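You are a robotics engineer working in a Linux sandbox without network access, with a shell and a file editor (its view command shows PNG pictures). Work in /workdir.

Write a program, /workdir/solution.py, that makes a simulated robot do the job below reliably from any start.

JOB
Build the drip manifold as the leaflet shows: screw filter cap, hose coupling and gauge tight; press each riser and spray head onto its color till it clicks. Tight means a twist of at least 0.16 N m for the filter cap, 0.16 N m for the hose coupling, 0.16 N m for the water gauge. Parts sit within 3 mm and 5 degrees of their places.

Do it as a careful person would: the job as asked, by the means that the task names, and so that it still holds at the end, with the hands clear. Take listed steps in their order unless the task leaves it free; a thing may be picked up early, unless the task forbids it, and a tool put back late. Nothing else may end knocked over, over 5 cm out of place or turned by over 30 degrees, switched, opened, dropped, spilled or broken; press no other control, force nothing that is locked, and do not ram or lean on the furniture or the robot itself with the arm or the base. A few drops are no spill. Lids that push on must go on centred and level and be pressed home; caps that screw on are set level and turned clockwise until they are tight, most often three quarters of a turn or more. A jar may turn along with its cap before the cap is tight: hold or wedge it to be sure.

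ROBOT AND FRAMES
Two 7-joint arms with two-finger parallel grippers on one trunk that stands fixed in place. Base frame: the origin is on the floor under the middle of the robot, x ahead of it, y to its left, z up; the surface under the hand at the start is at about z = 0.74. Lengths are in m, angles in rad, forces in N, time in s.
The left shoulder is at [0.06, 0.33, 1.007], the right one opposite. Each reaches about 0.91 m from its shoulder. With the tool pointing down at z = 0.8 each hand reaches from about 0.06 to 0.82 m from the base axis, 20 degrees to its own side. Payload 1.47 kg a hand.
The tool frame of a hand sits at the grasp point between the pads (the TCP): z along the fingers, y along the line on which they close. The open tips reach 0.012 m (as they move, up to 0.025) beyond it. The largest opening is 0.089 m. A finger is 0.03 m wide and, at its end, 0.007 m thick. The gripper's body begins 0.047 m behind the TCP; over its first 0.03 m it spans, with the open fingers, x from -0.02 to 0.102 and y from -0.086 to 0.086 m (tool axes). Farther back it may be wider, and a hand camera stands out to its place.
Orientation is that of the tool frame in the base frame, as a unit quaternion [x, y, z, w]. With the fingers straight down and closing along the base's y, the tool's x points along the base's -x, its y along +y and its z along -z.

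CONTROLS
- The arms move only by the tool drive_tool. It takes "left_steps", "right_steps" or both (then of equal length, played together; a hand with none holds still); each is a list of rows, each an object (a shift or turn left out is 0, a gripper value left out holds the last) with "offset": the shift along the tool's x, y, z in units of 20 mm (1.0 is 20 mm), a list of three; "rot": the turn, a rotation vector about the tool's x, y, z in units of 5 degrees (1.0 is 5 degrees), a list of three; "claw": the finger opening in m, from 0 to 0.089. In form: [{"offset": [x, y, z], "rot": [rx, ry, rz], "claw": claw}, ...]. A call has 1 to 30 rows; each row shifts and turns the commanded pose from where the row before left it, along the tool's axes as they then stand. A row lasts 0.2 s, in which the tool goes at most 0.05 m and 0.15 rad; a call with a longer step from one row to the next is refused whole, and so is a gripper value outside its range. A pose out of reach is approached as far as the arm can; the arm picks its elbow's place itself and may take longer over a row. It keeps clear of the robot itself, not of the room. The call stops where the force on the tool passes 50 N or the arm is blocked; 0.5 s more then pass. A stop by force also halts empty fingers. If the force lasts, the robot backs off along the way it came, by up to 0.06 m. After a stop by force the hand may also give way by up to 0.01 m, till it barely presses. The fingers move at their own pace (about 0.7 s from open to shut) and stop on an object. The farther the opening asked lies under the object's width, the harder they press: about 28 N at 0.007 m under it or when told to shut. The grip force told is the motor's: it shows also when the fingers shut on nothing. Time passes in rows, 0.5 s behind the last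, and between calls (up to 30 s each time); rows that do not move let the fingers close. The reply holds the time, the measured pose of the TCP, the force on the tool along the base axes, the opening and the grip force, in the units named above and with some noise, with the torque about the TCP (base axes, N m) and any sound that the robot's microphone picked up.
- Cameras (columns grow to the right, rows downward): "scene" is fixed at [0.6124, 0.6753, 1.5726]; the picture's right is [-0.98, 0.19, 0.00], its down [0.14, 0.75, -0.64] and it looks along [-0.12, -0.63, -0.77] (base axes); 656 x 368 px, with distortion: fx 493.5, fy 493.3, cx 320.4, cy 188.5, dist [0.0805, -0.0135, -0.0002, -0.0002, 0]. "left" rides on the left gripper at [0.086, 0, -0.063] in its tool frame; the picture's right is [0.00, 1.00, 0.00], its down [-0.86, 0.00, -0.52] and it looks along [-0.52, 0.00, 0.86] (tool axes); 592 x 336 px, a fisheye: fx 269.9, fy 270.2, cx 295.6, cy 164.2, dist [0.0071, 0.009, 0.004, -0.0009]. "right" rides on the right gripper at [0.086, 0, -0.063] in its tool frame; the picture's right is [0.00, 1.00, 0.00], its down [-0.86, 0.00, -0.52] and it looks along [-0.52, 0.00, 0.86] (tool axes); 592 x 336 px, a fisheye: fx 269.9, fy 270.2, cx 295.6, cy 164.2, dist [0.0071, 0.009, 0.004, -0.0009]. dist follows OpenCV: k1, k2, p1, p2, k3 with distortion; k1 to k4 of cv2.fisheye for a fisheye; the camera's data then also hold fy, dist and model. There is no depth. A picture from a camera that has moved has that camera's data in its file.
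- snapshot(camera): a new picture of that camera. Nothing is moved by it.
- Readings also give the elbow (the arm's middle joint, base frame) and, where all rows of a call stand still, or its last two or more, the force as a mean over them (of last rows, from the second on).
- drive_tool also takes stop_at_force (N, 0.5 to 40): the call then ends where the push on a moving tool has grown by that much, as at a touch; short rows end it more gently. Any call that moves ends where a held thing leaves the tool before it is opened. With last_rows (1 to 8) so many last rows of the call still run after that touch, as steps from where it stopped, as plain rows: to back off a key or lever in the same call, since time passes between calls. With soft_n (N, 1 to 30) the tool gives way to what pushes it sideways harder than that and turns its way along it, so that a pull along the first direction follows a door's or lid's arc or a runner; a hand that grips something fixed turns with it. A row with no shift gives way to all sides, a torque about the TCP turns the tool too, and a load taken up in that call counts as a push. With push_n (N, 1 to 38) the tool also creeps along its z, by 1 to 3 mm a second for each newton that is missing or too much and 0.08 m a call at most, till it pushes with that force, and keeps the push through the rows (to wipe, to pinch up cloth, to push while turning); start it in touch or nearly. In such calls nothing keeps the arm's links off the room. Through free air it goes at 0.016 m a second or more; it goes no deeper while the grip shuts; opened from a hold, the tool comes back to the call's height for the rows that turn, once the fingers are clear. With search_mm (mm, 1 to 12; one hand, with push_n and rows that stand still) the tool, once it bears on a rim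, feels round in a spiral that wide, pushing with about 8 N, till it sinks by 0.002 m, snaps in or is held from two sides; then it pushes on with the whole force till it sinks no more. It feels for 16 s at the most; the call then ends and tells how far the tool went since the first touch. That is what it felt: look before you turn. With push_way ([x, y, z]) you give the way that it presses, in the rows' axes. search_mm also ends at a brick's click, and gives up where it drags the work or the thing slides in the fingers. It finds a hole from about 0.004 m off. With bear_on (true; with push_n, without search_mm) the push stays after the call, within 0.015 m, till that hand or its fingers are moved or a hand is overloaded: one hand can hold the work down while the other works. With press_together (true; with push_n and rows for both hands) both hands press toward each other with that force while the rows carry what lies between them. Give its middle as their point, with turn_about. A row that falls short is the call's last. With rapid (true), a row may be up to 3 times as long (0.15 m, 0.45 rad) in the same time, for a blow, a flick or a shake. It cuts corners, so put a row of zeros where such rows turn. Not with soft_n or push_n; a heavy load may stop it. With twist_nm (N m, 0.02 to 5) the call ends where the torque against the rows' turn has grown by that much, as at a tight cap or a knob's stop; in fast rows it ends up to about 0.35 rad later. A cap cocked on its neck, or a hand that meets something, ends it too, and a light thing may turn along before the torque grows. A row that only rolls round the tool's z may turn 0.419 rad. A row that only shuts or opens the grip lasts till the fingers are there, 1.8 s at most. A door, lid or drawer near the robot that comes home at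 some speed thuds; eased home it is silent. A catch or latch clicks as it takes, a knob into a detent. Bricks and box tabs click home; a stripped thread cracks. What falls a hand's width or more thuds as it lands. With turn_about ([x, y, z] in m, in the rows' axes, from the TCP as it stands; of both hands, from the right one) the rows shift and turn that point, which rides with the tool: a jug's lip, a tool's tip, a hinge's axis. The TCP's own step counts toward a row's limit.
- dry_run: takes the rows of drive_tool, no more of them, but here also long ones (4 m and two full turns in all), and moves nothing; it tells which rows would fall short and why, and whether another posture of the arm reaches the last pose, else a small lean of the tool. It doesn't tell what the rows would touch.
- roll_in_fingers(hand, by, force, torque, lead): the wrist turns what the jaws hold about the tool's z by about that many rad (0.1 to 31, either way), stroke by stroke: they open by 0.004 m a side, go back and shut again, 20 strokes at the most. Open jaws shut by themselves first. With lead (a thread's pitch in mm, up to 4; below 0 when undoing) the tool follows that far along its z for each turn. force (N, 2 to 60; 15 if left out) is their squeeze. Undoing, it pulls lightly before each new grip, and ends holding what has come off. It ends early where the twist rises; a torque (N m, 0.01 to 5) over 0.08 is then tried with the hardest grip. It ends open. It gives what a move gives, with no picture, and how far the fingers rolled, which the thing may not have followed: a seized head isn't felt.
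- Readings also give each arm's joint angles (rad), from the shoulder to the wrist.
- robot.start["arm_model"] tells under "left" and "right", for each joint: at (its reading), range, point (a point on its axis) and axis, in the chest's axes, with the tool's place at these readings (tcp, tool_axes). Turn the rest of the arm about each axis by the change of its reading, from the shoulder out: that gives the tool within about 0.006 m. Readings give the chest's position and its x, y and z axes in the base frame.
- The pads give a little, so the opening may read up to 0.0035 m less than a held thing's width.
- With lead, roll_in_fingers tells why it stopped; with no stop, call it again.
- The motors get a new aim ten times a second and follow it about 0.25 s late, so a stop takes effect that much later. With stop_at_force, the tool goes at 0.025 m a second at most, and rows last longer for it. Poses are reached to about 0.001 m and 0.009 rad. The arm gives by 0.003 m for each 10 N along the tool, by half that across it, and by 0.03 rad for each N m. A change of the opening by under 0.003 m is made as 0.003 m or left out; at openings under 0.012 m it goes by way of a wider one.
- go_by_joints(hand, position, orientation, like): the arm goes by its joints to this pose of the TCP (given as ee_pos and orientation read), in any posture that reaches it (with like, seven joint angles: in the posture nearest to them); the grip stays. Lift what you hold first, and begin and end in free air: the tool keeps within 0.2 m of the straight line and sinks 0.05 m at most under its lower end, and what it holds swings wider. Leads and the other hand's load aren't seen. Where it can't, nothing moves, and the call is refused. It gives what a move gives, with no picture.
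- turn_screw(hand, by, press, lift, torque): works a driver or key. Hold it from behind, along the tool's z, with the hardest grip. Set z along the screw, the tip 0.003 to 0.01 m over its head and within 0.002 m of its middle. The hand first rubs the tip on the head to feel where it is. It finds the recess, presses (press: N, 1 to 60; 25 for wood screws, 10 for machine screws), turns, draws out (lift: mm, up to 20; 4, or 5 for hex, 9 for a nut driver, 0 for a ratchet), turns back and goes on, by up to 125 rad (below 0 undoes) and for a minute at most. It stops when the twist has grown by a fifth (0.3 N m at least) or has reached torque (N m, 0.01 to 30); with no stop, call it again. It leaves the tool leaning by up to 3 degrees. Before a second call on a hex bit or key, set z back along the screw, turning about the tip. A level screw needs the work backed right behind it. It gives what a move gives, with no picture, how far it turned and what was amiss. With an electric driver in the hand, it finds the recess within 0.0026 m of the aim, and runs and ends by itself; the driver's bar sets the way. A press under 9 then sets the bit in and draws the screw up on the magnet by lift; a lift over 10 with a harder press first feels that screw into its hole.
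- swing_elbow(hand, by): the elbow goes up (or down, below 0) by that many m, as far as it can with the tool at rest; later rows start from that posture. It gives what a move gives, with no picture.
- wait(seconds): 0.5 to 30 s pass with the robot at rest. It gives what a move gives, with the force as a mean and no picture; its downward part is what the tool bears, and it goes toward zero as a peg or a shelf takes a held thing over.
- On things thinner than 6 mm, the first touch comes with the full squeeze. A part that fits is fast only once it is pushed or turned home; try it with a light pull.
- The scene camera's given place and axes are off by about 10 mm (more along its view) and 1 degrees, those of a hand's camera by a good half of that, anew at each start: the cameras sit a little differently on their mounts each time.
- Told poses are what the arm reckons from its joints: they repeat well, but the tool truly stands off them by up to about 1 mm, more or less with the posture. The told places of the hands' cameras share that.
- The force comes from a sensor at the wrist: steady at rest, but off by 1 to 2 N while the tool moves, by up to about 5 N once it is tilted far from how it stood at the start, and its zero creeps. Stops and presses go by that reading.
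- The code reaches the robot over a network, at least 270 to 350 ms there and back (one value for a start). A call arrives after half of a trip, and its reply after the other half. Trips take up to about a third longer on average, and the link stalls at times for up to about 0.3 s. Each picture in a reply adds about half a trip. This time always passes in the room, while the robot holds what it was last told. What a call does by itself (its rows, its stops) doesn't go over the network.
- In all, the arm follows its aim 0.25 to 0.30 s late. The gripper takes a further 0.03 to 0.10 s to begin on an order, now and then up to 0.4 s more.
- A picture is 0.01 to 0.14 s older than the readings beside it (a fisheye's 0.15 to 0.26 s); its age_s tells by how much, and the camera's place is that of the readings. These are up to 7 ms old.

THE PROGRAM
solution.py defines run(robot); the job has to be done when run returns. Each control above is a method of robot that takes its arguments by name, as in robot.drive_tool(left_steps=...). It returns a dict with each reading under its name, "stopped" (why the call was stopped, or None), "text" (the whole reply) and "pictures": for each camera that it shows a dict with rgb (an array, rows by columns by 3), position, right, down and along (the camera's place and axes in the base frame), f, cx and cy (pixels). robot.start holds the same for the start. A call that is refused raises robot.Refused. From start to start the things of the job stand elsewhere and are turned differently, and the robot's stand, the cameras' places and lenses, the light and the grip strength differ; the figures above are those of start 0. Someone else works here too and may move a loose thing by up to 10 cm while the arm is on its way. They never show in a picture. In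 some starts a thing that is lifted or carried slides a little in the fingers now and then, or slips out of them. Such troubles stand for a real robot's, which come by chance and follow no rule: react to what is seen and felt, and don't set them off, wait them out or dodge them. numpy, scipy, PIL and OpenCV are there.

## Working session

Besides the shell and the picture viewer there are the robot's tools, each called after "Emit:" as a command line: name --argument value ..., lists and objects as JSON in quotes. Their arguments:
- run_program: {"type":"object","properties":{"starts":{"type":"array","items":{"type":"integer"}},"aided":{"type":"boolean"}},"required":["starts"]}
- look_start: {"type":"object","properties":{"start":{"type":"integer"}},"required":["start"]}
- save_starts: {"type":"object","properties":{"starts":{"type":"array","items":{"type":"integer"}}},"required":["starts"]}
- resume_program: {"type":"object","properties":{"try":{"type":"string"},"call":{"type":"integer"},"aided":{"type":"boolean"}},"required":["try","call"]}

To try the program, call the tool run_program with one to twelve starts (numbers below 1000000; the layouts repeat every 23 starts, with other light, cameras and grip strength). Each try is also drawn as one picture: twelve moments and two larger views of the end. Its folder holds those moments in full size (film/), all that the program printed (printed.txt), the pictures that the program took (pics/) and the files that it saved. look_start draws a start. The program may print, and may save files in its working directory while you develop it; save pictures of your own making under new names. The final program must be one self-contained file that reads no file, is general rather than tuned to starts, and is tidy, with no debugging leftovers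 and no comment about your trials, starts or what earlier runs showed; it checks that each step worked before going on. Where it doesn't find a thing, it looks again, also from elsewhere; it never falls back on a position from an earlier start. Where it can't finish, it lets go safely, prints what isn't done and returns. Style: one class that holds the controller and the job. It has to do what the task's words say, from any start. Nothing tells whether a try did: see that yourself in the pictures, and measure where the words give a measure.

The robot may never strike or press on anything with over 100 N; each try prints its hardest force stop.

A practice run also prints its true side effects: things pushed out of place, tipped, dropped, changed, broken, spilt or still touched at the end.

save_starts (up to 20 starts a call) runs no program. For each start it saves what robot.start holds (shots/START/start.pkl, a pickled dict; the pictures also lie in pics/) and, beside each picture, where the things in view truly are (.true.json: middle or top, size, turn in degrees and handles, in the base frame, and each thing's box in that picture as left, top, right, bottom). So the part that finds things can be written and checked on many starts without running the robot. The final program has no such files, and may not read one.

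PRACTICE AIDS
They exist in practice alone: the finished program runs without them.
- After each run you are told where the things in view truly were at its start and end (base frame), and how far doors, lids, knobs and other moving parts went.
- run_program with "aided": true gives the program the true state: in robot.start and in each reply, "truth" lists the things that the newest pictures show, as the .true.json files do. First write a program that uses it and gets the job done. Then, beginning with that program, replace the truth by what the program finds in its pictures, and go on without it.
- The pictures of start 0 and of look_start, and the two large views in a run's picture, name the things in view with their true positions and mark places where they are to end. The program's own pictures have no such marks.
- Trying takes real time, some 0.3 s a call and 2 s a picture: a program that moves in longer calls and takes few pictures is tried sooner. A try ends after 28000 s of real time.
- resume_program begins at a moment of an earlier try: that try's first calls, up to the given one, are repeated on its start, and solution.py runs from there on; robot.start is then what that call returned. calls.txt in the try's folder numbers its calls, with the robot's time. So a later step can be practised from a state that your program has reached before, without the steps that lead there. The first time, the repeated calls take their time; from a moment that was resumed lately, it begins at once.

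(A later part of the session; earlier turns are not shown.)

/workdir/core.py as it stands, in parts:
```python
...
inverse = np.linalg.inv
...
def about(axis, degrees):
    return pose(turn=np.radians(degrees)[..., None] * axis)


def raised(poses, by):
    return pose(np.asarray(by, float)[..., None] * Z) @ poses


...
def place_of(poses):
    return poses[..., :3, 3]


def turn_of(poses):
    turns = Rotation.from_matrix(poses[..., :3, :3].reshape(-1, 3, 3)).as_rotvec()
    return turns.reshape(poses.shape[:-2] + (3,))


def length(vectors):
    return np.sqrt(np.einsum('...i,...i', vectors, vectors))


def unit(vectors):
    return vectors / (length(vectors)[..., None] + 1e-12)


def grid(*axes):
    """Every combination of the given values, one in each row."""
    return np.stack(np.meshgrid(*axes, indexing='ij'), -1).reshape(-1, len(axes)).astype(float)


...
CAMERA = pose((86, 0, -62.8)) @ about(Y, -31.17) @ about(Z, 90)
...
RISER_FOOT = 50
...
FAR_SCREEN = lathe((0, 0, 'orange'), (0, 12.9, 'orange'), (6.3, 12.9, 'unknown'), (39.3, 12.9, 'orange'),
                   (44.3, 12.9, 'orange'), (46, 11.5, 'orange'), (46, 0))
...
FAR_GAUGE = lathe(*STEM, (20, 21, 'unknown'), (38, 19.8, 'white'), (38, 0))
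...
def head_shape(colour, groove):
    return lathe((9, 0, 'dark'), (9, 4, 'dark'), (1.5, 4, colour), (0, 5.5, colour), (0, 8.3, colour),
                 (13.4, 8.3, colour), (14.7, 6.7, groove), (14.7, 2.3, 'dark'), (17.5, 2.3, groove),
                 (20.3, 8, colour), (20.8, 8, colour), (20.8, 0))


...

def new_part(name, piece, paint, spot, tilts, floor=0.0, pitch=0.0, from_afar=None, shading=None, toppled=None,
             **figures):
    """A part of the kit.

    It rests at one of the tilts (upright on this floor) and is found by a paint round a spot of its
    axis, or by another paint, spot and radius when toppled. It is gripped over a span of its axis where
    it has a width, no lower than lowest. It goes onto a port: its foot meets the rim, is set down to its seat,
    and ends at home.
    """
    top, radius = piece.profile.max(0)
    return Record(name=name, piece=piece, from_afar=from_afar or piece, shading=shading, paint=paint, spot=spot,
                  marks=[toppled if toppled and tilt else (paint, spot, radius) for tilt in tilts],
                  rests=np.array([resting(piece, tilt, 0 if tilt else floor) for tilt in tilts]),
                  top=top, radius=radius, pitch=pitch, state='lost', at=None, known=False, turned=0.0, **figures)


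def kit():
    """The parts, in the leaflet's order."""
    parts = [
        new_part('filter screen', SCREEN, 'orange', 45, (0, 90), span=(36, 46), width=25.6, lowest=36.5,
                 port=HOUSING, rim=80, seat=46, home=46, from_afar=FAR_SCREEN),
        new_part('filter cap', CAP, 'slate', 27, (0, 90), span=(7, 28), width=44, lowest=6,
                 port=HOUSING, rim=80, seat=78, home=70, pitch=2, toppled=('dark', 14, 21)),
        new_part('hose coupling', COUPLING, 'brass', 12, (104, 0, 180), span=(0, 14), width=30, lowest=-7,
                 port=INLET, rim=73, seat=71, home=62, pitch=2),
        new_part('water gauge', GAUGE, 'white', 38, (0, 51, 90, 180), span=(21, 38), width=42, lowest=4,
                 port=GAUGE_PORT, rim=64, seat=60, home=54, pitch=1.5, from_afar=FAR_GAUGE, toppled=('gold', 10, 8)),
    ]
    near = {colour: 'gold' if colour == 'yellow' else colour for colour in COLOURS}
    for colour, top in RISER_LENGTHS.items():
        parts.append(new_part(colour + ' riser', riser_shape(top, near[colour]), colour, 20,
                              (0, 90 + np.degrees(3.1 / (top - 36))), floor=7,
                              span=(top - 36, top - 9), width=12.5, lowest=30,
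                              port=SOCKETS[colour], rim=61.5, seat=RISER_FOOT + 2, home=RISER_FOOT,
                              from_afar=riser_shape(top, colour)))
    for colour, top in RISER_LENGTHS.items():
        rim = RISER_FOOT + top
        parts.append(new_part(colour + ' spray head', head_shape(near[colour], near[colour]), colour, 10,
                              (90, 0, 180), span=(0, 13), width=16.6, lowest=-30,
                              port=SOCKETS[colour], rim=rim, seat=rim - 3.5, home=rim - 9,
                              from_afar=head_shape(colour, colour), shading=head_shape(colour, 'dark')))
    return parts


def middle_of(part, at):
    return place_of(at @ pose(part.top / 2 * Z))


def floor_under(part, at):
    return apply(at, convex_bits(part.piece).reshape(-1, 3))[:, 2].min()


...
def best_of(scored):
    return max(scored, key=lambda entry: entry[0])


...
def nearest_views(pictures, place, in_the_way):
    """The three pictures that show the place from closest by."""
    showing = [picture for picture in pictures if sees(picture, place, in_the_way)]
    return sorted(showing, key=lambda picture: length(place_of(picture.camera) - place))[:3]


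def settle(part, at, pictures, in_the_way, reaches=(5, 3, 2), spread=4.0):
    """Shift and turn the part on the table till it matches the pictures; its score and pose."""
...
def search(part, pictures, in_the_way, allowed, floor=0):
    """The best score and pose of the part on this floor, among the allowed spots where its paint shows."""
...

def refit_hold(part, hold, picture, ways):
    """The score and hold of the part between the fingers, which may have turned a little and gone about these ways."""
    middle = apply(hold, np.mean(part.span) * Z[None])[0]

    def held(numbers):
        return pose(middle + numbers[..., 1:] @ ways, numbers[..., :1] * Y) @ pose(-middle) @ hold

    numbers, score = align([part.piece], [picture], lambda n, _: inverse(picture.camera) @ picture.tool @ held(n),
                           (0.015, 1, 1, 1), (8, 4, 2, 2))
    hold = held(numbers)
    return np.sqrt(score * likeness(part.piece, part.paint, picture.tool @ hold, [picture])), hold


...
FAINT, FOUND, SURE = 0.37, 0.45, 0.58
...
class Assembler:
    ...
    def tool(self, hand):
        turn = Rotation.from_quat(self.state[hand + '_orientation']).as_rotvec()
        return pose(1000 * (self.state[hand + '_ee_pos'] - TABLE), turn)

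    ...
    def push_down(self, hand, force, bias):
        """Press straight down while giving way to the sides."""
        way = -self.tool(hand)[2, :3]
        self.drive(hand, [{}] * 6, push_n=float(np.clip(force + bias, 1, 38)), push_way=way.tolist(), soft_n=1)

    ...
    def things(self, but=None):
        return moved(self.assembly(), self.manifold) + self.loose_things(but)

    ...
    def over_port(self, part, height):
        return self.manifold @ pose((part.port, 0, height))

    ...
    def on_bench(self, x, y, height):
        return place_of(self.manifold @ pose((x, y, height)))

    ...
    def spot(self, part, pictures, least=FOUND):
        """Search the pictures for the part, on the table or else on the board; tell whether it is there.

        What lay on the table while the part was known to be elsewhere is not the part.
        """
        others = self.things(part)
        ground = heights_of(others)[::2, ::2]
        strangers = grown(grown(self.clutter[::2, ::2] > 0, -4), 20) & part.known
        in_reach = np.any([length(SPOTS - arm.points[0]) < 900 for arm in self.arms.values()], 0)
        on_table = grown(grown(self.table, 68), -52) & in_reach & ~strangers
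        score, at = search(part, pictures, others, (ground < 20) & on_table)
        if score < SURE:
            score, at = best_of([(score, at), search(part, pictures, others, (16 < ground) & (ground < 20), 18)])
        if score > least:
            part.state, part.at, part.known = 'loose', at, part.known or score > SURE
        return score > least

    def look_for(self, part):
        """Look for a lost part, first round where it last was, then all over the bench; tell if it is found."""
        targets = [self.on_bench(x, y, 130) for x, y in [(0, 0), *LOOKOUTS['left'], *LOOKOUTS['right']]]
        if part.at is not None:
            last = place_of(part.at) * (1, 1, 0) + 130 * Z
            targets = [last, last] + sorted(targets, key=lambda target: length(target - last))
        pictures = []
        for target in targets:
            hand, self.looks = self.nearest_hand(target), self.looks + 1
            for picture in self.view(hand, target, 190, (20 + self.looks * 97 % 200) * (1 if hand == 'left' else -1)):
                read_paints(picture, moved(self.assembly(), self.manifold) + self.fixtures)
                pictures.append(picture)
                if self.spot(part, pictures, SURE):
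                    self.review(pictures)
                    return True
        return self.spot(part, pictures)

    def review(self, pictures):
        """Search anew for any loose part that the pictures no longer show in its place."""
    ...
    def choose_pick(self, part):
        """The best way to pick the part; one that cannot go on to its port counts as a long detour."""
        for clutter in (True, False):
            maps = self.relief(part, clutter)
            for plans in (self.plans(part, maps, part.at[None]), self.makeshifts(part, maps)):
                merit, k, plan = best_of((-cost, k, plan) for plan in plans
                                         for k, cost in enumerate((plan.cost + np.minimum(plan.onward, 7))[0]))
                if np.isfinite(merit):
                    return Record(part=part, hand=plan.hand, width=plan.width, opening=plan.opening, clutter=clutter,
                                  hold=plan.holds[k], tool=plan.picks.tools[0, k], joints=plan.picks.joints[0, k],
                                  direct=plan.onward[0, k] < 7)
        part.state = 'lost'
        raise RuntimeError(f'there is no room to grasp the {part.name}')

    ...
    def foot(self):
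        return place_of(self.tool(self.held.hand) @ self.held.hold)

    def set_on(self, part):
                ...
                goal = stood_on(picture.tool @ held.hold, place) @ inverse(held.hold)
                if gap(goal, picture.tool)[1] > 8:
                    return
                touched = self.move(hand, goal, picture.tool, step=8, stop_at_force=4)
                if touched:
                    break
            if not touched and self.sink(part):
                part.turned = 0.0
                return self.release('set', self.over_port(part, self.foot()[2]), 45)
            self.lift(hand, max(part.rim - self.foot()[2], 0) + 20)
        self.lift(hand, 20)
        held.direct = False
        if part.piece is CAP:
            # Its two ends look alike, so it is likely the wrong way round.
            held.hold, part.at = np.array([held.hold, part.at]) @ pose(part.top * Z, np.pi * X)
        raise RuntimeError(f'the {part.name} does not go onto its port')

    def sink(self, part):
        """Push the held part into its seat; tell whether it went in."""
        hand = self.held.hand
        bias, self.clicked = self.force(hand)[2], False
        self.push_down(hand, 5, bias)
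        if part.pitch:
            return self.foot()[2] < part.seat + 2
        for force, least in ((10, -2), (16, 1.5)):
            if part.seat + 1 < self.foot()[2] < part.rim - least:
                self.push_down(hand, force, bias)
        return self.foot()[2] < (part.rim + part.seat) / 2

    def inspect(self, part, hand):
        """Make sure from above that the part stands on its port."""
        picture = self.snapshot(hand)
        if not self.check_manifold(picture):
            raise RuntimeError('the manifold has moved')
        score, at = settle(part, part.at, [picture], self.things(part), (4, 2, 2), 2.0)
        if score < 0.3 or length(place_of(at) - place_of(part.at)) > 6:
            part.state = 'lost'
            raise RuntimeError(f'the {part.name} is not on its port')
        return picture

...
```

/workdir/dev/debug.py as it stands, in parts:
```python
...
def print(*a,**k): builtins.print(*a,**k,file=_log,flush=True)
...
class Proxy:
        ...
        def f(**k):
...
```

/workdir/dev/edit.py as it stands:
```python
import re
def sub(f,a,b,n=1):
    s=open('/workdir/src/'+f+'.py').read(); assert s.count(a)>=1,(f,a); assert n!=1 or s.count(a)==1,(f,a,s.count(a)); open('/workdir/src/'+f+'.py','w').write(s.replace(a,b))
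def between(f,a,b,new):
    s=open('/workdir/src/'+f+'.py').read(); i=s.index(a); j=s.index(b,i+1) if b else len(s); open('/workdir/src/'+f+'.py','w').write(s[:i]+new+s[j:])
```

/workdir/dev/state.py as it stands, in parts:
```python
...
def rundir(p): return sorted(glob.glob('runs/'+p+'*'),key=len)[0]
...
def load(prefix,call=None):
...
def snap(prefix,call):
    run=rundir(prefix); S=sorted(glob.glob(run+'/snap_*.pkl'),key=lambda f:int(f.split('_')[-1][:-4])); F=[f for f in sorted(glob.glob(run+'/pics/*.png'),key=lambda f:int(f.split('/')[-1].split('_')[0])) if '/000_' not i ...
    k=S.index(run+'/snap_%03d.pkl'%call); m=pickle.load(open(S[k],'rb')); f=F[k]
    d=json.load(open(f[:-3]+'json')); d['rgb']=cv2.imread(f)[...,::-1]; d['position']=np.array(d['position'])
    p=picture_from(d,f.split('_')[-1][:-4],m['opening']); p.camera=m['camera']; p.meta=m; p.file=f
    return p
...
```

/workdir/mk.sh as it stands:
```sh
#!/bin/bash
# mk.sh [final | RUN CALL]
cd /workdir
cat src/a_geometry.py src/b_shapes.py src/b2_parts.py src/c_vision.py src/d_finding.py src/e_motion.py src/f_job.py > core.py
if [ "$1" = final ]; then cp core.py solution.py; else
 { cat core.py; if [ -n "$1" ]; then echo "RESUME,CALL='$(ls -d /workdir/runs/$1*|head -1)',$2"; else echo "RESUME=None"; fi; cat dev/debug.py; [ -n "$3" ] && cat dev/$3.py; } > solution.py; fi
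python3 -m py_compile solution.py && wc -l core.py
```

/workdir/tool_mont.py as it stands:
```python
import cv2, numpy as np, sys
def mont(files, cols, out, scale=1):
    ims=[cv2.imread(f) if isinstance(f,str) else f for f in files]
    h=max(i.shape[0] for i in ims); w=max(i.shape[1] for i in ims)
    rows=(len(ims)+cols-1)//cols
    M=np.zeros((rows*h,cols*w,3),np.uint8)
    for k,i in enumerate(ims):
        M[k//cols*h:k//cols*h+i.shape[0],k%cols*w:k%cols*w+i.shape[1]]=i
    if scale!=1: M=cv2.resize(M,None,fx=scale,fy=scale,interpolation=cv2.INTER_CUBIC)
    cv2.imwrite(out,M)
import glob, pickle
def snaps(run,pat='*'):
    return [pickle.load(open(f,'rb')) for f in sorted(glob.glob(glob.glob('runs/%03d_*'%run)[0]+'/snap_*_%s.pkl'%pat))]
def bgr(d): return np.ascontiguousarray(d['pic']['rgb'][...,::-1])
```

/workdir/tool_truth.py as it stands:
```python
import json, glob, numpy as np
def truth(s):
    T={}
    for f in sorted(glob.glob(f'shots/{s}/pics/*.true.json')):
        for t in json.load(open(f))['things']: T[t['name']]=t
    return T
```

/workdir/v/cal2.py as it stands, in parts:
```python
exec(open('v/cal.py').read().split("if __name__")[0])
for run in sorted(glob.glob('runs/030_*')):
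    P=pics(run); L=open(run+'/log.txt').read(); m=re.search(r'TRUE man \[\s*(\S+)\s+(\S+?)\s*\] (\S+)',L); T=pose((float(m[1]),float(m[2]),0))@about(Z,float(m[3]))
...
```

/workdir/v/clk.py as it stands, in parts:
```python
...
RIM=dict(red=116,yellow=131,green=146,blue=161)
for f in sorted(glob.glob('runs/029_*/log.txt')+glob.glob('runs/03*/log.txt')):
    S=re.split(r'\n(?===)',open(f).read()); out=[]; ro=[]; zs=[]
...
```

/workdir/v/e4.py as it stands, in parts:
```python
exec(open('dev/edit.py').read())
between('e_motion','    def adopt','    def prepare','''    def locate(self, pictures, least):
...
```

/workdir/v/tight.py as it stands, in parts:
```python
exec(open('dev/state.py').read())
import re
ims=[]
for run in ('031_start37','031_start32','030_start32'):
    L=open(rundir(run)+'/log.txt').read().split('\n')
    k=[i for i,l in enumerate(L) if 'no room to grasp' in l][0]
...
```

```bash
cd /workdir && W=200 ./lg 031_start37 486 500 | grep -v "^ *search\|refit\|CYCLE" | head -60; echo; W=200 ./lg 031_start32 514 536 | grep -v "^ *search\|refit\|CYCLE" | head -60
```

```text
486 r 3 t 786.9 [617.1 -65.7 117.7] F [0.4 -1.2 17.4] w 16.6
487 r 1 t 788.6 [616.9 -65.7 117.5] F [1.2 0. 1.] w 28.1
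488 r 4 t 790.3 [617. -65.7 117.7] F [1.4 0. 1.] w 28.1
489 TRUE man [632. -35.] -90.0 TRUE part [632. -75. 122.] 149.0 1
490 r 1 t 792.0 [617. -65.7 117.7] F [1.3 -0.1 1.2] w 16.6
491 r 2 t 793.2 [615.6 -66. 118.3] F [2.9 1.7 -1.9] w 16.6
492 TRUE man [632. -35.] -90.0 TRUE part [631. -75. 123.] 149.0 1
493 TRUE man [632. -35.] -90.0 TRUE part [631. -75. 123.] 149.0 1
 hold [0.79 0.43 0.66 0.42] [0. -0.02 0.] 0.0 true-old [0.3 -0.87 0.39] tilt 1 1
494 r 3 {'saf': 4} t 795.7 [616.3 -66.5 128.5] F [1.4 0.7 -4.5] w 16.6
495 TRUE man [632. -39.] -90.0 TRUE part [632. -75. 133.] 149.0 0
 hold [0.8 0.41 0.64 0.55] [0. -0. 0.] 0.0 true-old [0.39 -1.28 0.38] tilt 0 0
497 r 20 t 801.6 [633.6 -41.5 258.] F [0.1 0.1 0.2] w 16.6 q [0.02 0.85 1.03 1.03 -0.87 1.64 1.88] 
498 TRUE man [632. -61.] -90.0 TRUE part [637. -48. 241.] 119.0 80
500 r 17 t 806.9 [616.7 -91.8 146.2] F [1.4 0. 1.] w 16.6 q [0.32 0.75 0.55 1.96 -2.01 1.73 2.54] 

514 TRUE man [701. -6.] -92.0 TRUE part [700. -46. 122.] 130.0 1
515 r 1 t 733.6 [684.1 -34. 120.8] F [-0.4 -0.4 1.] w 16.4
516 r 2 t 734.8 [683.2 -34.2 121.6] F [1.4 0.4 0.8] w 16.4
517 TRUE man [701. -6.] -92.0 TRUE part [699. -46. 122.] 130.0 2
518 TRUE man [701. -6.] -92.0 TRUE part [699. -46. 122.] 130.0 2
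 hold [0.79 0.48 0.67 0.55] [0. 0.01 0.] -0.0 true-old [-1.69 2.39 0.37] tilt 0 2
519 r 3 {'saf': 4} t 737.2 [682.1 -34.8 121.6] F [-1.7 -1.1 -0.5] w 16.4 q 2.269 ["stopped in row 3 (right hand): the force on the tool changed by as much as was asked; the commanded pose now lies on 
520 TRUE man [699. -7.] -92.0 TRUE part [698. -47. 122.] 130.0 2
 hold [0.78 0.44 0.65 0.32] [0. -0.02 0.] -0.0 true-old [-1.65 2.48 0.6] tilt 0 2
521 r 2 {'saf': 4} t 739.1 [681.9 -34.7 122.5] F [-0.9 -1. -3.7] w 16.4 q 2.265 ["stopped in row 2 (right hand): the force on the tool changed by as much as was asked; the commanded pose now lies on t
522 r 6 {'push_n': 1.3} t 741.1 [681.7 -34.9 121.6] F [-0.2 -1.5 3.6] w 16.4
 foot [-0.05 -1.08 -2.82] tilt 0.2
523 r 6 {'push_n': 6.3} t 743.2 [681.6 -34.9 121.6] F [0.6 -0.8 5.7] w 16.4
 foot [-0.09 -1.15 -2.81] tilt 0.1
524 TRUE man [699. -7.] -92.0 TRUE part [698. -47. 122.] 130.0 2
525 r 3 t 745.1 [681.6 -34.9 121.6] F [0.3 -0.9 5.7] w 16.4
526 r 4 t 746.8 [681.6 -34.9 121.5] F [-0.5 -0.5 4.7] w 16.4
527 r 4 t 748.4 [683.5 -35.8 124.1] F [3.5 -1. 6.1] w 16.4
528 r 4 t 750.0 [683.4 -35.8 124.1] F [3.4 -0.8 6.1] w 16.4
529 r 4 t 751.7 [683.4 -35.8 124.1] F [3.2 -0.6 5.1] w 16.4
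530 r 1 t 753.9 [683.7 -35.4 123.7] F [-0.6 -0.6 0.6] w 27.2
531 r 4 t 755.5 [683.8 -35.4 123.7] F [-0.6 -0.4 0.8] w 27.2
532 TRUE man [712. -9.] -95.0 TRUE part [708. -49. 122.] 131.0 4
533 r 1 t 757.2 [683.9 -34.3 124.1] F [0.6 1.8 0.9] w 16.4
534 r 2 t 759.3 [681.3 -35.2 133.3] F [-0.6 0.2 -4.8] w 15.9
535 TRUE man [708. -14.] -96.0 TRUE part [704. -51. 131.] 131.0 3
536 r 2 t 761.8 [681.4 -35.1 152.] F [-0.4 -0.1 0.8] w 15.9
 place [544. -96. 8.3] [-0.5 -0.87 0.] z [0.04 0.08 -1.]
```

```bash
cd /workdir && cat > v/tilt.py <<'E'
exec(open('dev/state.py').read())
import re
src=open('core.py').read(); i=src.index('def refit_hold'); j=src.index('# ----',i)
code=src[i:j].replace('def refit_hold(part, hold, picture, ways)','def rh(part, hold, picture, ways, prior)').replace('(0.015, 1, 1, 1)','(prior, 1, 1, 1)')
exec(code)
P={p.name:p for p in kit()}
out=[]
for run in ['031_start27','031_start37','031_start38','031_start33','030_start32','030_start34','030_start39']:
    L=open(rundir(run)+'/log.txt').read().split('\n'); n=0
    for k,l in enumerate(L):
        if l.startswith('      hold') and 'tilt' in l and 'TRUE part' in L[k-1]:
            call=int(L[k-1].split()[0]); true=float(l.split()[-1])
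            m=pickle.load(open(rundir(run)+'/snap_%03d.pkl'%call,'rb'))
            if not m['held'] or 'head' not in m['held'][0]: continue
            if true<3 and np.random.rand()>.25: continue
            p=snap(run,call); part=P[m['held'][0]]; hold=m['held'][1]
            sight = unit(middle_of(part, hold) - place_of(CAMERA)); ways=np.array([3*np.cross(Y,sight),Y,0.3*sight])
            r=[]
            for prior in (0.015,0.05,0.15):
                s,h=rh(part,hold,p,ways,prior); r+=[round(s,2),round(np.degrees(turn_of(h@inverse(hold)))[1],1)]
            bel=np.degrees(np.arccos(min(1,(p.tool@hold)[2,2])))
            print(run[4:],call,part.name[:3],'up' if p.tool[2,0]>0 else 'dn','true',true,'bel %.0f'%bel,r)
E
./py v/tilt.py | awk 'NR%2==0' | head -70
```

```text
start27 100 yel up true 4.0 bel 0 [np.float64(0.74), np.float64(-0.2), np.float64(0.74), np.float64(-1.2), np.float64(0.72), np.float64(-3.7)]
start27 155 yel up true 4.0 bel 0 [np.float64(0.7), np.float64(0.0), np.float64(0.68), np.float64(0.2), np.float64(0.69), np.float64(-0.1)]
start27 186 yel up true 4.0 bel 0 [np.float64(0.71), np.float64(-0.0), np.float64(0.7), np.float64(-0.5), np.float64(0.69), np.float64(-2.6)]
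start27 216 yel up true 4.0 bel 0 [np.float64(0.7), np.float64(-0.1), np.float64(0.69), np.float64(-0.4), np.float64(0.69), np.float64(-2.6)]
start27 246 yel up true 4.0 bel 0 [np.float64(0.69), np.float64(-0.0), np.float64(0.69), np.float64(-0.6), np.float64(0.7), np.float64(-2.3)]
start27 468 red up true 3.0 bel 0 [np.float64(0.71), np.float64(0.0), np.float64(0.7), np.float64(-0.2), np.float64(0.71), np.float64(-0.9)]
start27 508 red up true 4.0 bel 0 [np.float64(0.74), np.float64(-0.1), np.float64(0.73), np.float64(-0.6), np.float64(0.74), np.float64(-0.9)]
start27 538 red up true 4.0 bel 0 [np.float64(0.77), np.float64(-0.2), np.float64(0.78), np.float64(-1.2), np.float64(0.76), np.float64(-0.9)]
start27 570 red up true 4.0 bel 0 [np.float64(0.79), np.float64(-0.0), np.float64(0.79), np.float64(-0.2), np.float64(0.79), np.float64(-0.7)]
start27 602 red up true 4.0 bel 0 [np.float64(0.72), np.float64(-0.2), np.float64(0.72), np.float64(-1.5), np.float64(0.74), np.float64(-3.0)]
start27 634 red up true 4.0 bel 0 [np.float64(0.75), np.float64(-0.1), np.float64(0.75), np.float64(-1.0), np.float64(0.75), np.float64(-2.1)]
start27 669 red up true 4.0 bel 0 [np.float64(0.77), np.float64(0.0), np.float64(0.75), np.float64(-0.5), np.float64(0.75), np.float64(-0.9)]
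start27 699 red up true 4.0 bel 0 [np.float64(0.75), np.float64(-0.3), np.float64(0.76), np.float64(-1.9), np.float64(0.74), np.float64(-2.8)]
start37 160 yel up true 0.0 bel 0 [np.float64(0.84), np.float64(0.3), np.float64(0.85), np.float64(1.6), np.float64(0.85), np.float64(2.2)]
start37 195 yel up true 4.0 bel 0 [np.float64(0.78), np.float64(-0.1), np.float64(0.78), np.float64(-0.6), np.float64(0.78), np.float64(-1.7)]
start37 227 yel up true 4.0 bel 0 [np.float64(0.75), np.float64(-0.1), np.float64(0.74), np.float64(-0.9), np.float64(0.77), np.float64(-1.3)]
start37 440 red up true 0.0 bel 0 [np.float64(0.75), np.float64(0.2), np.float64(0.75), np.float64(1.3), np.float64(0.76), np.float64(1.9)]
start37 466 red up true 0.0 bel 0 [np.float64(0.79), np.float64(0.2), np.float64(0.79), np.float64(1.9), np.float64(0.79), np.float64(3.2)]
start37 630 red up true 2.0 bel 0 [np.float64(0.75), np.float64(0.1), np.float64(0.77), np.float64(1.1), np.float64(0.78), np.float64(1.3)]
start37 661 red up true 1.0 bel 0 [np.float64(0.83), np.float64(0.4), np.float64(0.86), np.float64(2.2), np.float64(0.86), np.float64(2.9)]
start38 147 yel up true 3.0 bel 0 [np.float64(0.83), np.float64(0.1), np.float64(0.82), np.float64(0.5), np.float64(0.83), np.float64(1.4)]
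start38 175 yel up true 3.0 bel 0 [np.float64(0.81), np.float64(0.1), np.float64(0.82), np.float64(0.7), np.float64(0.81), np.float64(1.4)]
start38 189 yel up true 3.0 bel 0 [np.float64(0.82), np.float64(-0.0), np.float64(0.83), np.float64(-0.1), np.float64(0.82), np.float64(-0.1)]
start38 224 yel dn true 0.0 bel 0 [np.float64(0.57), np.float64(0.0), np.float64(0.57), np.float64(0.5), np.float64(0.58), np.float64(0.6)]
start38 292 yel dn true 0.0 bel 0 [np.float64(0.6), np.float64(0.2), np.float64(0.6), np.float64(1.0), np.float64(0.61), np.float64(1.2)]
start38 322 yel dn true 0.0 bel 0 [np.float64(0.6), np.float64(0.5), np.float64(0.61), np.float64(1.7), np.float64(0.61), np.float64(2.2)]
start38 337 yel dn true 0.0 bel 1 [np.float64(0.4), np.float64(0.3), np.float64(0.42), np.float64(1.5), np.float64(0.42), np.float64(2.2)]
start38 510 red up true 1.0 bel 1 [np.float64(0.8), np.float64(0.2), np.float64(0.84), np.float64(1.8), np.float64(0.85), np.float64(4.0)]
start33 143 yel dn true 0.0 bel 0 [np.float64(0.6), np.float64(0.1), np.float64(0.6), np.float64(0.5), np.float64(0.6), np.float64(0.6)]
start33 158 yel dn true 1.0 bel 1 [np.float64(0.48), np.float64(0.2), np.float64(0.47), np.float64(0.6), np.float64(0.47), np.float64(1.1)]
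start33 230 yel dn true 3.0 bel 0 [np.float64(0.56), np.float64(-0.3), np.float64(0.52), np.float64(-2.5), np.float64(0.52), np.float64(-3.3)]
start33 260 yel dn true 2.0 bel 0 [np.float64(0.51), np.float64(-0.3), np.float64(0.5), np.float64(-1.2), np.float64(0.49), np.float64(-1.8)]
start33 319 yel dn true 0.0 bel 0 [np.float64(0.6), np.float64(-0.1), np.float64(0.59), np.float64(-0.7), np.float64(0.6), np.float64(-0.9)]
start33 350 yel dn true 0.0 bel 0 [np.float64(0.58), np.float64(-0.1), np.float64(0.6), np.float64(-0.2), np.float64(0.59), np.float64(-0.1)]
start33 398 yel dn true 0.0 bel 0 [np.float64(0.6), np.float64(-0.1), np.float64(0.6), np.float64(-0.0), np.float64(0.59), np.float64(-0.2)]
start33 546 red up true 2.0 bel 0 [np.float64(0.76), np.float64(-0.1), np.float64(0.76), np.float64(-0.8), np.float64(0.74), np.float64(-1.1)]
start33 559 red up true 3.0 bel 0 [np.float64(0.77), np.float64(-0.2), np.float64(0.76), np.float64(-0.5), np.float64(0.75), np.float64(-1.6)]
start33 602 red up true 0.0 bel 0 [np.float64(0.78), np.float64(0.2), np.float64(0.78), np.float64(1.4), np.float64(0.78), np.float64(2.0)]
start33 678 red up true 0.0 bel 0 [np.float64(0.8), np.float64(0.1), np.float64(0.8), np.float64(0.7), np.float64(0.81), np.float64(1.5)]
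start33 737 red up true 1.0 bel 1 [np.float64(0.78), np.float64(0.1), np.float64(0.78), np.float64(0.5), np.float64(0.78), np.float64(0.7)]
start32 556 gre dn true 0.0 bel 0 [np.float64(0.6), np.float64(0.4), np.float64(0.6), np.float64(1.1), np.float64(0.6), np.float64(1.5)]
start32 615 gre dn true 10.0 bel 0 [np.float64(0.5), np.float64(0.2), np.float64(0.52), np.float64(8.5), np.float64(0.57), np.float64(13.4)]
start34 586 gre up true 0.0 bel 0 [np.float64(0.79), np.float64(0.2), np.float64(0.8), np.float64(1.0), np.float64(0.81), np.float64(1.4)]
start34 625 blu dn true 0.0 bel 0 [np.float64(0.42), np.float64(0.0), np.float64(0.43), np.float64(0.0), np.float64(0.42), np.float64(-0.1)]
```

```bash
cd /workdir && cat > v/tilt.py <<'E'
exec(open('dev/state.py').read())
import re,sys,collections
src=open('core.py').read(); i=src.index('def refit_hold'); j=src.index('# ----',i)
code=src[i:j].replace('def refit_hold(part, hold, picture, ways)','def rh(part, hold, picture, ways, prior)').replace('(0.015, 1, 1, 1)','(prior, 1, 1, 1)')
exec(code)
P={p.name:p for p in kit()}
out=collections.defaultdict(list)
for run in sorted(glob.glob('runs/030_*')+glob.glob('runs/029_*')):
    run=run[5:]
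    L=open(rundir(run)+'/log.txt').read().split('\n'); n=0
    for k,l in enumerate(L):
        if l.startswith('      hold') and 'tilt' in l and 'TRUE part' in L[k-1]:
            call=int(L[k-1].split()[0]); true=float(l.split()[-1])
            m=pickle.load(open(rundir(run)+'/snap_%03d.pkl'%call,'rb'))
            if not m['held']: continue
            try: p=snap(run,call)
            except Exception as e: continue
            part=P[m['held'][0]]; hold=m['held'][1]
            sight = unit(middle_of(part, hold) - place_of(CAMERA)); ways=np.array([3*np.cross(Y,sight),Y,0.3*sight])
            s0,h=rh(part,hold,p,ways,.015); s,h=rh(part,hold,p,ways,.15); t=np.degrees(turn_of(h@inverse(hold)))[1]
            bel=np.degrees(np.arccos(min(1,(p.tool@hold)[2,2])))
            out[part.name.split()[-1]].append((t,s-s0,true-bel))
            if abs(t)>5.5 or true-bel>3: print(run,call,part.name,'true',true,'bel %.0f est %.1f gain %.2f s %.2f'%(bel,t,s-s0,s))
for k,v in out.items(): v=np.array(v); print(k,len(v),v.mean(0),v.std(0))
E
./py v/tilt.py
```

```text
029_start19 350 yellow riser true 0.0 bel 0 est 11.9 gain 0.10 s 0.51
029_start19 419 blue riser true 0.0 bel 0 est 6.8 gain 0.05 s 0.62
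029_start20 141 hose coupling true 4.0 bel 0 est -3.8 gain 0.02 s 0.72
029_start20 357 yellow riser true 1.0 bel 0 est 11.4 gain 0.06 s 0.49
029_start20 392 green riser true 0.0 bel 0 est 6.1 gain -0.01 s 0.57
029_start20 424 blue riser true 0.0 bel 0 est 5.9 gain 0.02 s 0.61
029_start35 350 yellow riser true 0.0 bel 0 est 10.6 gain 0.11 s 0.49
029_start35 384 green riser true 0.0 bel 0 est 7.4 gain 0.04 s 0.59
029_start35 419 blue riser true 1.0 bel 0 est 5.6 gain 0.02 s 0.63
029_start47 371 yellow riser true 0.0 bel 0 est 12.3 gain 0.09 s 0.50
029_start47 398 green riser true 0.0 bel 0 est 8.5 gain 0.03 s 0.59
029_start47 480 red spray head true 0.0 bel 0 est 5.8 gain 0.04 s 0.62
029_start47 646 blue spray head true 1.0 bel 0 est 7.5 gain 0.06 s 0.81
029_start53 352 yellow riser true 0.0 bel 0 est 9.9 gain 0.10 s 0.49
029_start53 388 green riser true 0.0 bel 0 est 8.5 gain 0.07 s 0.59
029_start53 512 yellow spray head true 1.0 bel 0 est 7.6 gain 0.07 s 0.56
029_start69 325 water gauge true 1.0 bel 0 est -6.2 gain 0.04 s 0.44
029_start69 452 yellow riser true 0.0 bel 0 est 9.4 gain 0.00 s 0.46
029_start69 487 green riser true 0.0 bel 0 est 7.1 gain 0.01 s 0.57
029_start69 519 blue riser true 0.0 bel 0 est 5.7 gain 0.03 s 0.63
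029_start69 594 yellow spray head true 0.0 bel 0 est 7.3 gain 0.04 s 0.57
029_start71 342 yellow riser true 0.0 bel 0 est 12.8 gain 0.13 s 0.59
029_start71 410 blue riser true 0.0 bel 0 est 5.9 gain 0.02 s 0.64
029_start71 547 blue spray head true 7.0 bel 0 est 9.1 gain 0.08 s 0.51
029_start71 549 blue spray head true 7.0 bel 0 est 13.5 gain 0.08 s 0.49
029_start72 339 yellow riser true 0.0 bel 0 est 11.4 gain 0.08 s 0.48
029_start72 371 green riser true 0.0 bel 0 est 9.0 gain 0.07 s 0.57
029_start72 492 yellow spray head true 1.0 bel 0 est 15.3 gain 0.08 s 0.59
029_start72 548 green spray head true 4.0 bel 0 est 5.9 gain 0.05 s 0.64
029_start72 550 green spray head true 4.0 bel 0 est 3.6 gain 0.01 s 0.60
029_start74 323 yellow riser true 0.0 bel 0 est 10.0 gain 0.08 s 0.52
029_start74 359 green riser true 0.0 bel 0 est 8.1 gain 0.06 s 0.60
030_start29 298 yellow riser true 0.0 bel 0 est 11.5 gain 0.08 s 0.52
030_start29 330 green riser true 0.0 bel 0 est 7.7 gain -0.00 s 0.60
030_start29 362 blue riser true 0.0 bel 0 est 6.6 gain 0.04 s 0.65
030_start29 503 blue spray head true 1.0 bel 0 est 7.4 gain 0.04 s 0.75
030_start31 313 yellow riser true 0.0 bel 0 est 11.9 gain 0.05 s 0.54
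030_start31 542 blue spray head true 1.0 bel 0 est 6.1 gain 0.04 s 0.25
030_start32 342 yellow riser true 0.0 bel 0 est 11.5 gain 0.08 s 0.53
030_start32 409 blue riser true 0.0 bel 0 est 7.5 gain 0.04 s 0.62
030_start32 615 green spray head true 10.0 bel 0 est 13.4 gain 0.08 s 0.57
030_start32 617 green spray head true 10.0 bel 0 est 9.9 gain 0.03 s 0.52
030_start33 304 yellow riser true 0.0 bel 0 est 10.0 gain 0.05 s 0.52
030_start33 340 green riser true 0.0 bel 0 est 6.1 gain 0.02 s 0.55
030_start33 373 blue riser true 0.0 bel 0 est 7.3 gain -0.00 s 0.61
030_start33 404 red spray head true 5.0 bel 0 est -2.9 gain -0.01 s 0.78
030_start33 406 red spray head true 5.0 bel 0 est -3.1 gain 0.01 s 0.76
030_start34 394 yellow riser true 0.0 bel 0 est 11.8 gain 0.06 s 0.52
030_start34 623 blue spray head true 0.0 bel 0 est 6.1 gain 0.05 s 0.51
030_start37 337 green riser true 0.0 bel 0 est 11.0 gain 0.03 s 0.59
030_start37 489 yellow spray head true 0.0 bel 0 est 7.6 gain 0.01 s 0.63
030_start37 599 blue spray head true 4.0 bel 0 est 7.7 gain 0.01 s 0.51
030_start38 303 yellow riser true 0.0 bel 0 est 11.2 gain 0.02 s 0.52
030_start39 318 yellow riser true 1.0 bel 0 est 5.9 gain -0.02 s 0.54
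030_start39 351 green riser true 0.0 bel 0 est 7.7 gain 0.05 s 0.49
030_start39 387 blue riser true 0.0 bel 0 est 7.1 gain 0.02 s 0.53
030_start41 146 hose coupling true 10.0 bel 0 est 10.5 gain 0.11 s 0.66
030_start41 340 green riser true 0.0 bel 0 est 5.9 gain 0.02 s 0.59
030_start82 292 yellow riser true 1.0 bel 0 est 10.0 gain 0.04 s 0.45
030_start82 327 green riser true 0.0 bel 0 est 6.2 gain -0.00 s 0.56
030_start82 463 green spray head true 0.0 bel 0 est 5.6 gain 0.03 s 0.71
030_start82 465 green spray head true 0.0 bel 0 est 6.1 gain 0.03 s 0.65
screen 40 [ 0.76  0.   -0.22] [0.37 0.   0.21]
cap 40 [ 0.97  0.01 -0.17] [1.58 0.01 0.09]
coupling 41 [0.63 0.   1.01] [1.91 0.02 1.54]
gauge 52 [-0.77  0.    0.04] [1.32 0.01 0.49]
riser 156 [2.98 0.02 0.19] [3.73 0.03 0.61]
head 164 [1.32 0.01 0.58] [3.33 0.02 1.54]
```

```bash
cd /workdir && cat > v/perch.py <<'E'
import re,glob,numpy as np
for run in ['031_start27','031_start37','031_start82']:
    L=open('runs/'+run+'/log.txt').read().split('\n')
    for k,l in enumerate(L):
        if l.startswith('CYCLE'):
            d=eval(l[6:])
            if d['on'] and d['t2']>8:
                S=[x for x in L[max(0,k-14):k] if 'TRUE part' in x]
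                g=lambda x:np.array(re.findall(r'TRUE part \[([^\]]*)\]',x)[0].split(),float)
                print(run,d['n'],d['t2'],g(S[-1])-g(S[-2]),'depth',d['z2'])
E
./py v/perch.py; W=150 ./lg 030_start32 615 680 | grep -v "refit\|^[0-9]* [lr] " | head -50
```

```text
031_start27 434 45 [-7.  2.  0.] depth 3.4
031_start27 482 46 [-7.  2.  0.] depth 3.4
031_start27 613 26 [4. 2. 1.] depth 1.4
031_start27 648 23 [5. 0. 2.] depth 1.4
031_start37 139 9 [1. 2. 2.] depth 0.4
031_start37 169 28 [ 1. -5.  0.] depth 1.4
031_start37 204 27 [ 5. -1.  0.] depth 1.4
031_start37 234 23 [3. 2. 0.] depth 1.4
031_start37 272 18 [3. 1. 2.] depth 0.4
031_start82 511 18 [-1. -3.  2.] depth 0.4
031_start82 546 17 [-2. -3.  2.] depth 0.4
031_start82 581 18 [-3. -2.  2.] depth 0.4
031_start82 612 21 [4. 0. 2.] depth 0.4
031_start82 647 19 [3. 2. 2.] depth 0.4
031_start82 678 19 [-1. -3.  2.] depth 0.4
031_start82 725 10 [2. 1. 1.] depth 0.4
615 TRUE man [704. -4.] -93.0 TRUE part [699. -117. 182.] 143.0 10
 hold [0.5 0.24 0.32 0.34] [0. 0.98 0.] -0.0 true-old [-1.23 -0.3 -0.41] tilt 0 10
617 TRUE man [704. -4.] -93.0 TRUE part [700. -119. 163.] 143.0 10
 hold [0.49 0.26 0.33 0.35] [0. -0.04 0.] -0.0 true-old [-1.66 -1.29 -0.34] tilt 0 10
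 foot [-0.4 0.59 -2.71] tilt 0.6
== green spray head set call 621 t 1150.3 cpu 39
628 TRUE man [704. -4.] -93.0 TRUE part [706. -116. 152.] 136.0 46
Setback: the green spray head is not on its port.
== green spray head lost call 628 t 1167.3 cpu 40
631 TRUE man [704. -4.] -93.0 TRUE part [706. -116. 152.] 136.0 46
 search green spray head 0.00 None
 search green spray head 0.59 (array([669.66, -121.08, 28.4]), array([0., 0., 1.]))
== green spray head loose call 631 t 1170.7 cpu 40
 pick left width 16.6 7 slant 75 direct False clutter True z [0.97 -0.01 -0.26] [0.71 0.85 0.15 1.55 -2.05 0.94 2.4]
638 TRUE man [704. -4.] -93.0 TRUE part [706. -116. 152.] 136.0 46
 confirm 0.44 [663.28 -124.85 28.4] moved [-6.38 -3.77 -0.] axis [0. 0. 1.] 1.0
 search green spray head 0.00 None
 search green spray head 0.47 (array([664.67, -128.67, 26.3]), array([0.12, -0.99, 0.]))
Setback: the green spray head is not where it was.
== green spray head lost call 638 t 1189.8 cpu 43
644 TRUE man [704. -4.] -93.0 TRUE part [706. -116. 152.] 136.0 46
 search green spray head 0.00 None
 search green spray head 0.59 (array([670.11, -120.61, 26.3]), array([0.09, 1. , 0.]))
== green spray head loose call 644 t 1205.8 cpu 43
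 pick left width 20.8 7 slant 180 direct False clutter True z [0.94 -0.09 -0.34] [0.48 0.83 0.39 1.6 -2.15 0.89 2.3]
651 TRUE man [704. -4.] -93.0 TRUE part [706. -116. 152.] 136.0 46
 confirm 0.46 [663.5 -124.37 28.4] moved [-6.61 -3.76 2.1] axis [0. 0. 1.] 0.0
== green spray head loose call 652 t 1226.9 cpu 46
 pick right width 16.6 11 slant 10 direct True clutter True z [0.17 -0. -0.98] [0.73 0.61 -0.47 1.66 0.28 0.78 0.17]
659 TRUE man [704. -4.] -93.0 TRUE part [706. -116. 152.] 136.0 46
 confirm 0.63 [670.71 -120.56 26.3] moved [7.21 3.81 -2.1] axis [0.1 1. 0.] 0.0
Not done: green spray head, blue spray head.
END t 1249.9 cpu 46 rss 147
```

```bash
cd /workdir && cp -r src src_ctx9 && cat > v/e1.py <<'E'
exec(open('dev/edit.py').read())
sub('d_finding','''def refit_hold(''','''def on_port(part, port, pictures, in_the_way):
    """The best score and pose of the part if it has stayed on its port, where a spray head may have tipped."""
    near = nearest_views(pictures, place_of(port) + (part.rim + 12) * Z, in_the_way)
    poses = [raised(port, part.seat)]
    if 'head' in part.name:
        yaws, tilts = grid(np.arange(0, 360, 45), (28, 46)).T
        poses += list(raised(port, part.rim) @ about(Z, yaws) @ about(Y, tilts))
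    return best_of([(0.0, None), *(settle(part, at, near, in_the_way, (4, 2, 2), 1.0) for at in poses if near)])


def refit_hold(''')
E
./py v/e1.py && ./mk.sh >/dev/null && cat > v/op.py <<'E'
exec(open('dev/state.py').read())
for run,name,groups in [('030_start32','green spray head',[[628],[631],[644],[631,644],[576],[573],[579,582]]),('031_start37','yellow spray head',[[308],[311],[314],[308,311,314]]),('031_start32','red spray head',[[695],[698],[695,698,701]]),('031_start27','yellow spray head',[[259],[262],[259,262]]),('031_start38','red spray head',[[525],[528],[525,528]])]:
    calls=sorted(int(f.split('_')[-1][:-4]) for f in glob.glob(rundir(run)+'/state_*.pkl'))
    sn=sorted(int(f.split('_')[-1][:-4]) for f in glob.glob(rundir(run)+'/snap_*.pkl'))
    for g in groups:
        g=[min(sn,key=lambda s:abs(s-c)) for c in g]
        A=load(run,max(c for c in calls if c<g[0])); p=A.P[name]; p.state='lost'
        P=[snap(run,c) for c in g]; A.manifold=P[-1].meta['manifold']
        t=time.time(); s,at=on_port(p,A.over_port(p,0),P,A.things(p))
        print(run,g,'%.2f'%s,at is not None and (middle_of(p,at),round(np.degrees(np.arccos(at[2,2])))),'%.1fs'%(time.time()-t))
E
./py v/op.py
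```

```text
030_start32 [628] 0.83 (array([ 706.2 , -114.04,  153.34]), 46) 0.2s
030_start32 [631] 0.93 (array([ 706.78, -114.23,  153.34]), 46) 0.2s
030_start32 [644] 0.80 (array([ 707.16, -115.31,  153.34]), 46) 0.2s
030_start32 [631, 644] 0.82 (array([ 707.15, -114.76,  153.34]), 46) 0.4s
030_start32 [576] 0.30 (array([ 705.83, -118.32,  153.37]), 46) 0.2s
030_start32 [573] 0.13 (array([ 699.52, -111.7 ,  155.33]), 28) 0.2s
030_start32 [579, 582] 0.27 (array([ 703.41, -122.53,  153.37]), 46) 0.2s
031_start37 [308] 0.41 (array([ 630.19, -107.32,  140.03]), 28) 0.2s
031_start37 [311] 0.28 (array([ 625.87, -112.11,  140.03]), 28) 0.2s
031_start37 [314] 0.33 (array([ 636.86, -106.62,  138.07]), 46) 0.2s
031_start37 [308, 311, 314] 0.25 (array([ 629.82, -106.52,  138.07]), 46) 0.6s
031_start32 [695] 0.29 (array([695.3 , -49.35, 123.27]), 46) 0.2s
031_start32 [698] 0.25 (array([697.33, -55.22, 125.23]), 28) 0.2s
031_start32 [695, 698, 701] 0.27 (array([695.45, -49.6 , 123.27]), 46) 0.4s
031_start27 [259] 0.61 (array([ 679.62, -169.5 ,  137.89]), 0) 0.2s
031_start27 [262] 0.66 (array([ 680.26, -172.36,  137.89]), 0) 0.2s
031_start27 [259, 262] 0.48 (array([ 679.64, -171.18,  137.89]), 0) 0.3s
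031_start38 [528] 0.67 (array([565.33, 106.23, 122.59]), 0) 0.2s
031_start38 [528] 0.67 (array([565.33, 106.23, 122.59]), 0) 0.2s
031_start38 [528, 528] 0.70 (array([565.38, 106.24, 122.59]), 0) 0.3s
```

```bash
cd /workdir && cat > v/e1.py <<'E'
exec(open('dev/edit.py').read())
sub('d_finding',"    poses = [raised(port, part.seat)]\n","    poses = [raised(port, part.seat), raised(port, part.home)]\n")
sub('e_motion','''            score, at = best_of([(score, at), search(part, pictures, others, (16 < ground) & (ground < 20), 18)])
''','''            match, lying = search(part, pictures, others, (16 < ground) & (ground < 20), 18)
            # The tag of its own colour looks much like a spray head.
            on_tag = match and length(middle_of(part, lying) - self.on_bench(part.port, -32, 26)) < 20
            score, at = best_of([(score, at), (match * (0.8 if on_tag else 1), lying)])
''')
sub('e_motion','''                pictures.append(picture)
                if self.spot(part, pictures, SURE):
''','''                pictures.append(picture)
                score, at = on_port(part, self.over_port(part, 0), pictures, self.things(part))
                if score > SURE:
                    part.state, part.at = 'set' if at[2, 2] > 0.99 else 'loose', at
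                    return True
                if self.spot(part, pictures, SURE):
''')
sub('f_job',"direct=plan.onward[0, k] < 7)","direct=plan.onward[0, k] < 7 and floor_under(part, part.at) < 30)")
between('f_job','    def sink(self, part):','    def inspect(','''    def sink(self, part):
        """Push the held part into its seat, harder once it has entered; tell whether it went in."""
        hand = self.held.hand
        bias, self.clicked = self.force(hand)[2], False
        self.push_down(hand, 5, bias)
        for force, entered in part.pushes:
            if not self.clicked and part.home + 3 < self.foot()[2] < part.rim + entered:
                self.push_down(hand, force, bias)
        return self.foot()[2] < part.taken

''')
sub('f_job',"self.over_port(part, self.foot()[2]), 45)","self.over_port(part, max(self.foot()[2], part.home)), 55)")
sub('b2_parts','''    it has a width, no lower than lowest. It goes onto a port: its foot meets the rim, is set down to its seat,
    and ends at home.
''','''    it has a width, no lower than lowest. It goes onto a port: its foot meets the rim, has gone in once below
    taken, is set down to its seat, and ends at home. On the way it gets pushes: each a force, and the height
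    over the rim that the foot has to be under. A spray head stays upright only once it is wedged.
''')
sub('b2_parts',"""toppled=None,
             **figures):""","""toppled=None,
             pushes=(), **figures):""")
sub('b2_parts',"""                  top=top, radius=radius, pitch=pitch, state='lost', at=None, known=False, turned=0.0, **figures)""",
"""                  top=top, radius=radius, pitch=pitch, pushes=pushes, **figures,
                  state='lost', at=None, known=False, turned=0.0)""")
sub('b2_parts',"rim=80, seat=46, home=46, from_afar=FAR_SCREEN)","rim=80, taken=63, seat=46, home=46, pushes=firmly, from_afar=FAR_SCREEN)")
sub('b2_parts',"rim=80, seat=78, home=70","rim=80, taken=80, seat=78, home=70")
sub('b2_parts',"rim=73, seat=71,","rim=73, taken=73, seat=71,")
sub('b2_parts',"rim=64, seat=60, home=54, pitch=1.5, from_afar=FAR_GAUGE, toppled=('gold', 10, 8)),","rim=64, taken=62, seat=60, home=54, pitch=1.5,\n                 from_afar=FAR_GAUGE, toppled=('gold', 10, 8)),")
sub('b2_parts','''"""
    parts = [
''','''"""
    firmly, to_wedge = ((10, 2), (16, -1.5)), ((10, 1), (15, 1), (19, 1))
    parts = [
''')
sub('b2_parts',"""rim=61.5, seat=RISER_FOOT + 2, home=RISER_FOOT,
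                              from_afar""","""rim=61.5, taken=56.7, seat=RISER_FOOT + 2, home=RISER_FOOT,
                              pushes=firmly, from_afar""")
sub('b2_parts',"""rim=rim, seat=rim - 3.5, home=rim - 9,
                              from_afar""","""rim=rim, taken=rim + 1, seat=rim - 3.5, home=rim - 9,
                              pushes=to_wedge, from_afar""")
E
./py v/e1.py && ./mk.sh && awk 'length>120' core.py; cat > v/op2.py <<'E'
exec(open('dev/state.py').read())
A=load('030_start32',628); p=A.P['green spray head']; P=[snap('030_start32',631)]
s,at=on_port(p,A.over_port(p,0),P,A.things(p)); print(s)
for yaw in range(0,360,45):
  for tilt in (28,46):
    p.at=A.over_port(p,p.rim)@about(Z,yaw)@about(Y,tilt); p.state='loose'
    try: w=A.choose_pick(p); print(yaw,tilt,w.hand,w.width,w.opening,w.direct,w.tool[:3,2],middle_of(p,w.hold))
    except RuntimeError as e: print(yaw,tilt,e)
E
./py v/op2.py
```

```text
1758 core.py
                              pushes=to_wedge, from_afar=head_shape(colour, colour), shading=head_shape(colour, 'dark')))
0.9324752673813704
0 28 left 16.6 27.6 False [-0.04 -0.73 -0.68] [-4.44  0.   19.49]
0 46 right 16.6 27.6 False [ 0.01  0.1  -0.99] [-2.19  0.   14.69]
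45 28 right 16.6 27.6 False [ 0.49 -0.54 -0.68] [ 4.44  0.   19.49]
45 46 left 16.6 27.6 False [ 0.51 -0.56 -0.66] [-3.59  0.   20.48]
90 28 right 16.6 27.6 False [ 0.53 -0.03 -0.85] [ 3.98  0.   12.1 ]
90 46 left 16.6 27.6 False [ 0.48 -0.02 -0.87] [-1.55  0.   19.21]
135 28 right 16.6 27.6 False [ 0.22  0.2  -0.96] [-5.37  0.   16.17]
135 46 right 16.6 27.6 False [ 0.24  0.22 -0.95] [-1.45  0.   17.47]
180 28 left 16.6 27.6 False [-0.05 -0.98 -0.21] [-5.06  0.   15.54]
180 46 right 16.6 27.6 False [ 0.    0.07 -1.  ] [-2.6   0.   14.61]
225 28 right 16.6 27.6 False [ 0.64 -0.71 -0.29] [ 5.37  0.   16.17]
225 46 right 16.6 23.6 False [ 0.43  0.21 -0.88] [ 0.46  0.   13.84]
270 28 right 16.6 27.6 False [ 0.93 -0.05 -0.37] [ 2.96  0.   15.82]
270 46 left 16.6 27.6 False [ 1.   -0.05 -0.07] [ 2.19  0.   14.69]
315 28 left 16.6 23.6 False [ 0.11 -0.65 -0.75] [ 3.38  0.   12.35]
315 46 left 16.6 23.6 False [ 0.3  -0.48 -0.82] [ 0.56  0.   13.97]
```

```bash
cd /workdir && cat > v/e1.py <<'E'
exec(open('dev/edit.py').read())
sub('b2_parts',"""pushes=to_wedge, from_afar=head_shape(colour, colour), shading=head_shape(colour, 'dark')))""","""pushes=to_wedge, from_afar=head_shape(colour, colour),
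                              shading=head_shape(colour, 'dark')))""")
E
./py v/e1.py && ./mk.sh 030_start32 628 && awk 'length>120' core.py
```

```text
1759 core.py
```

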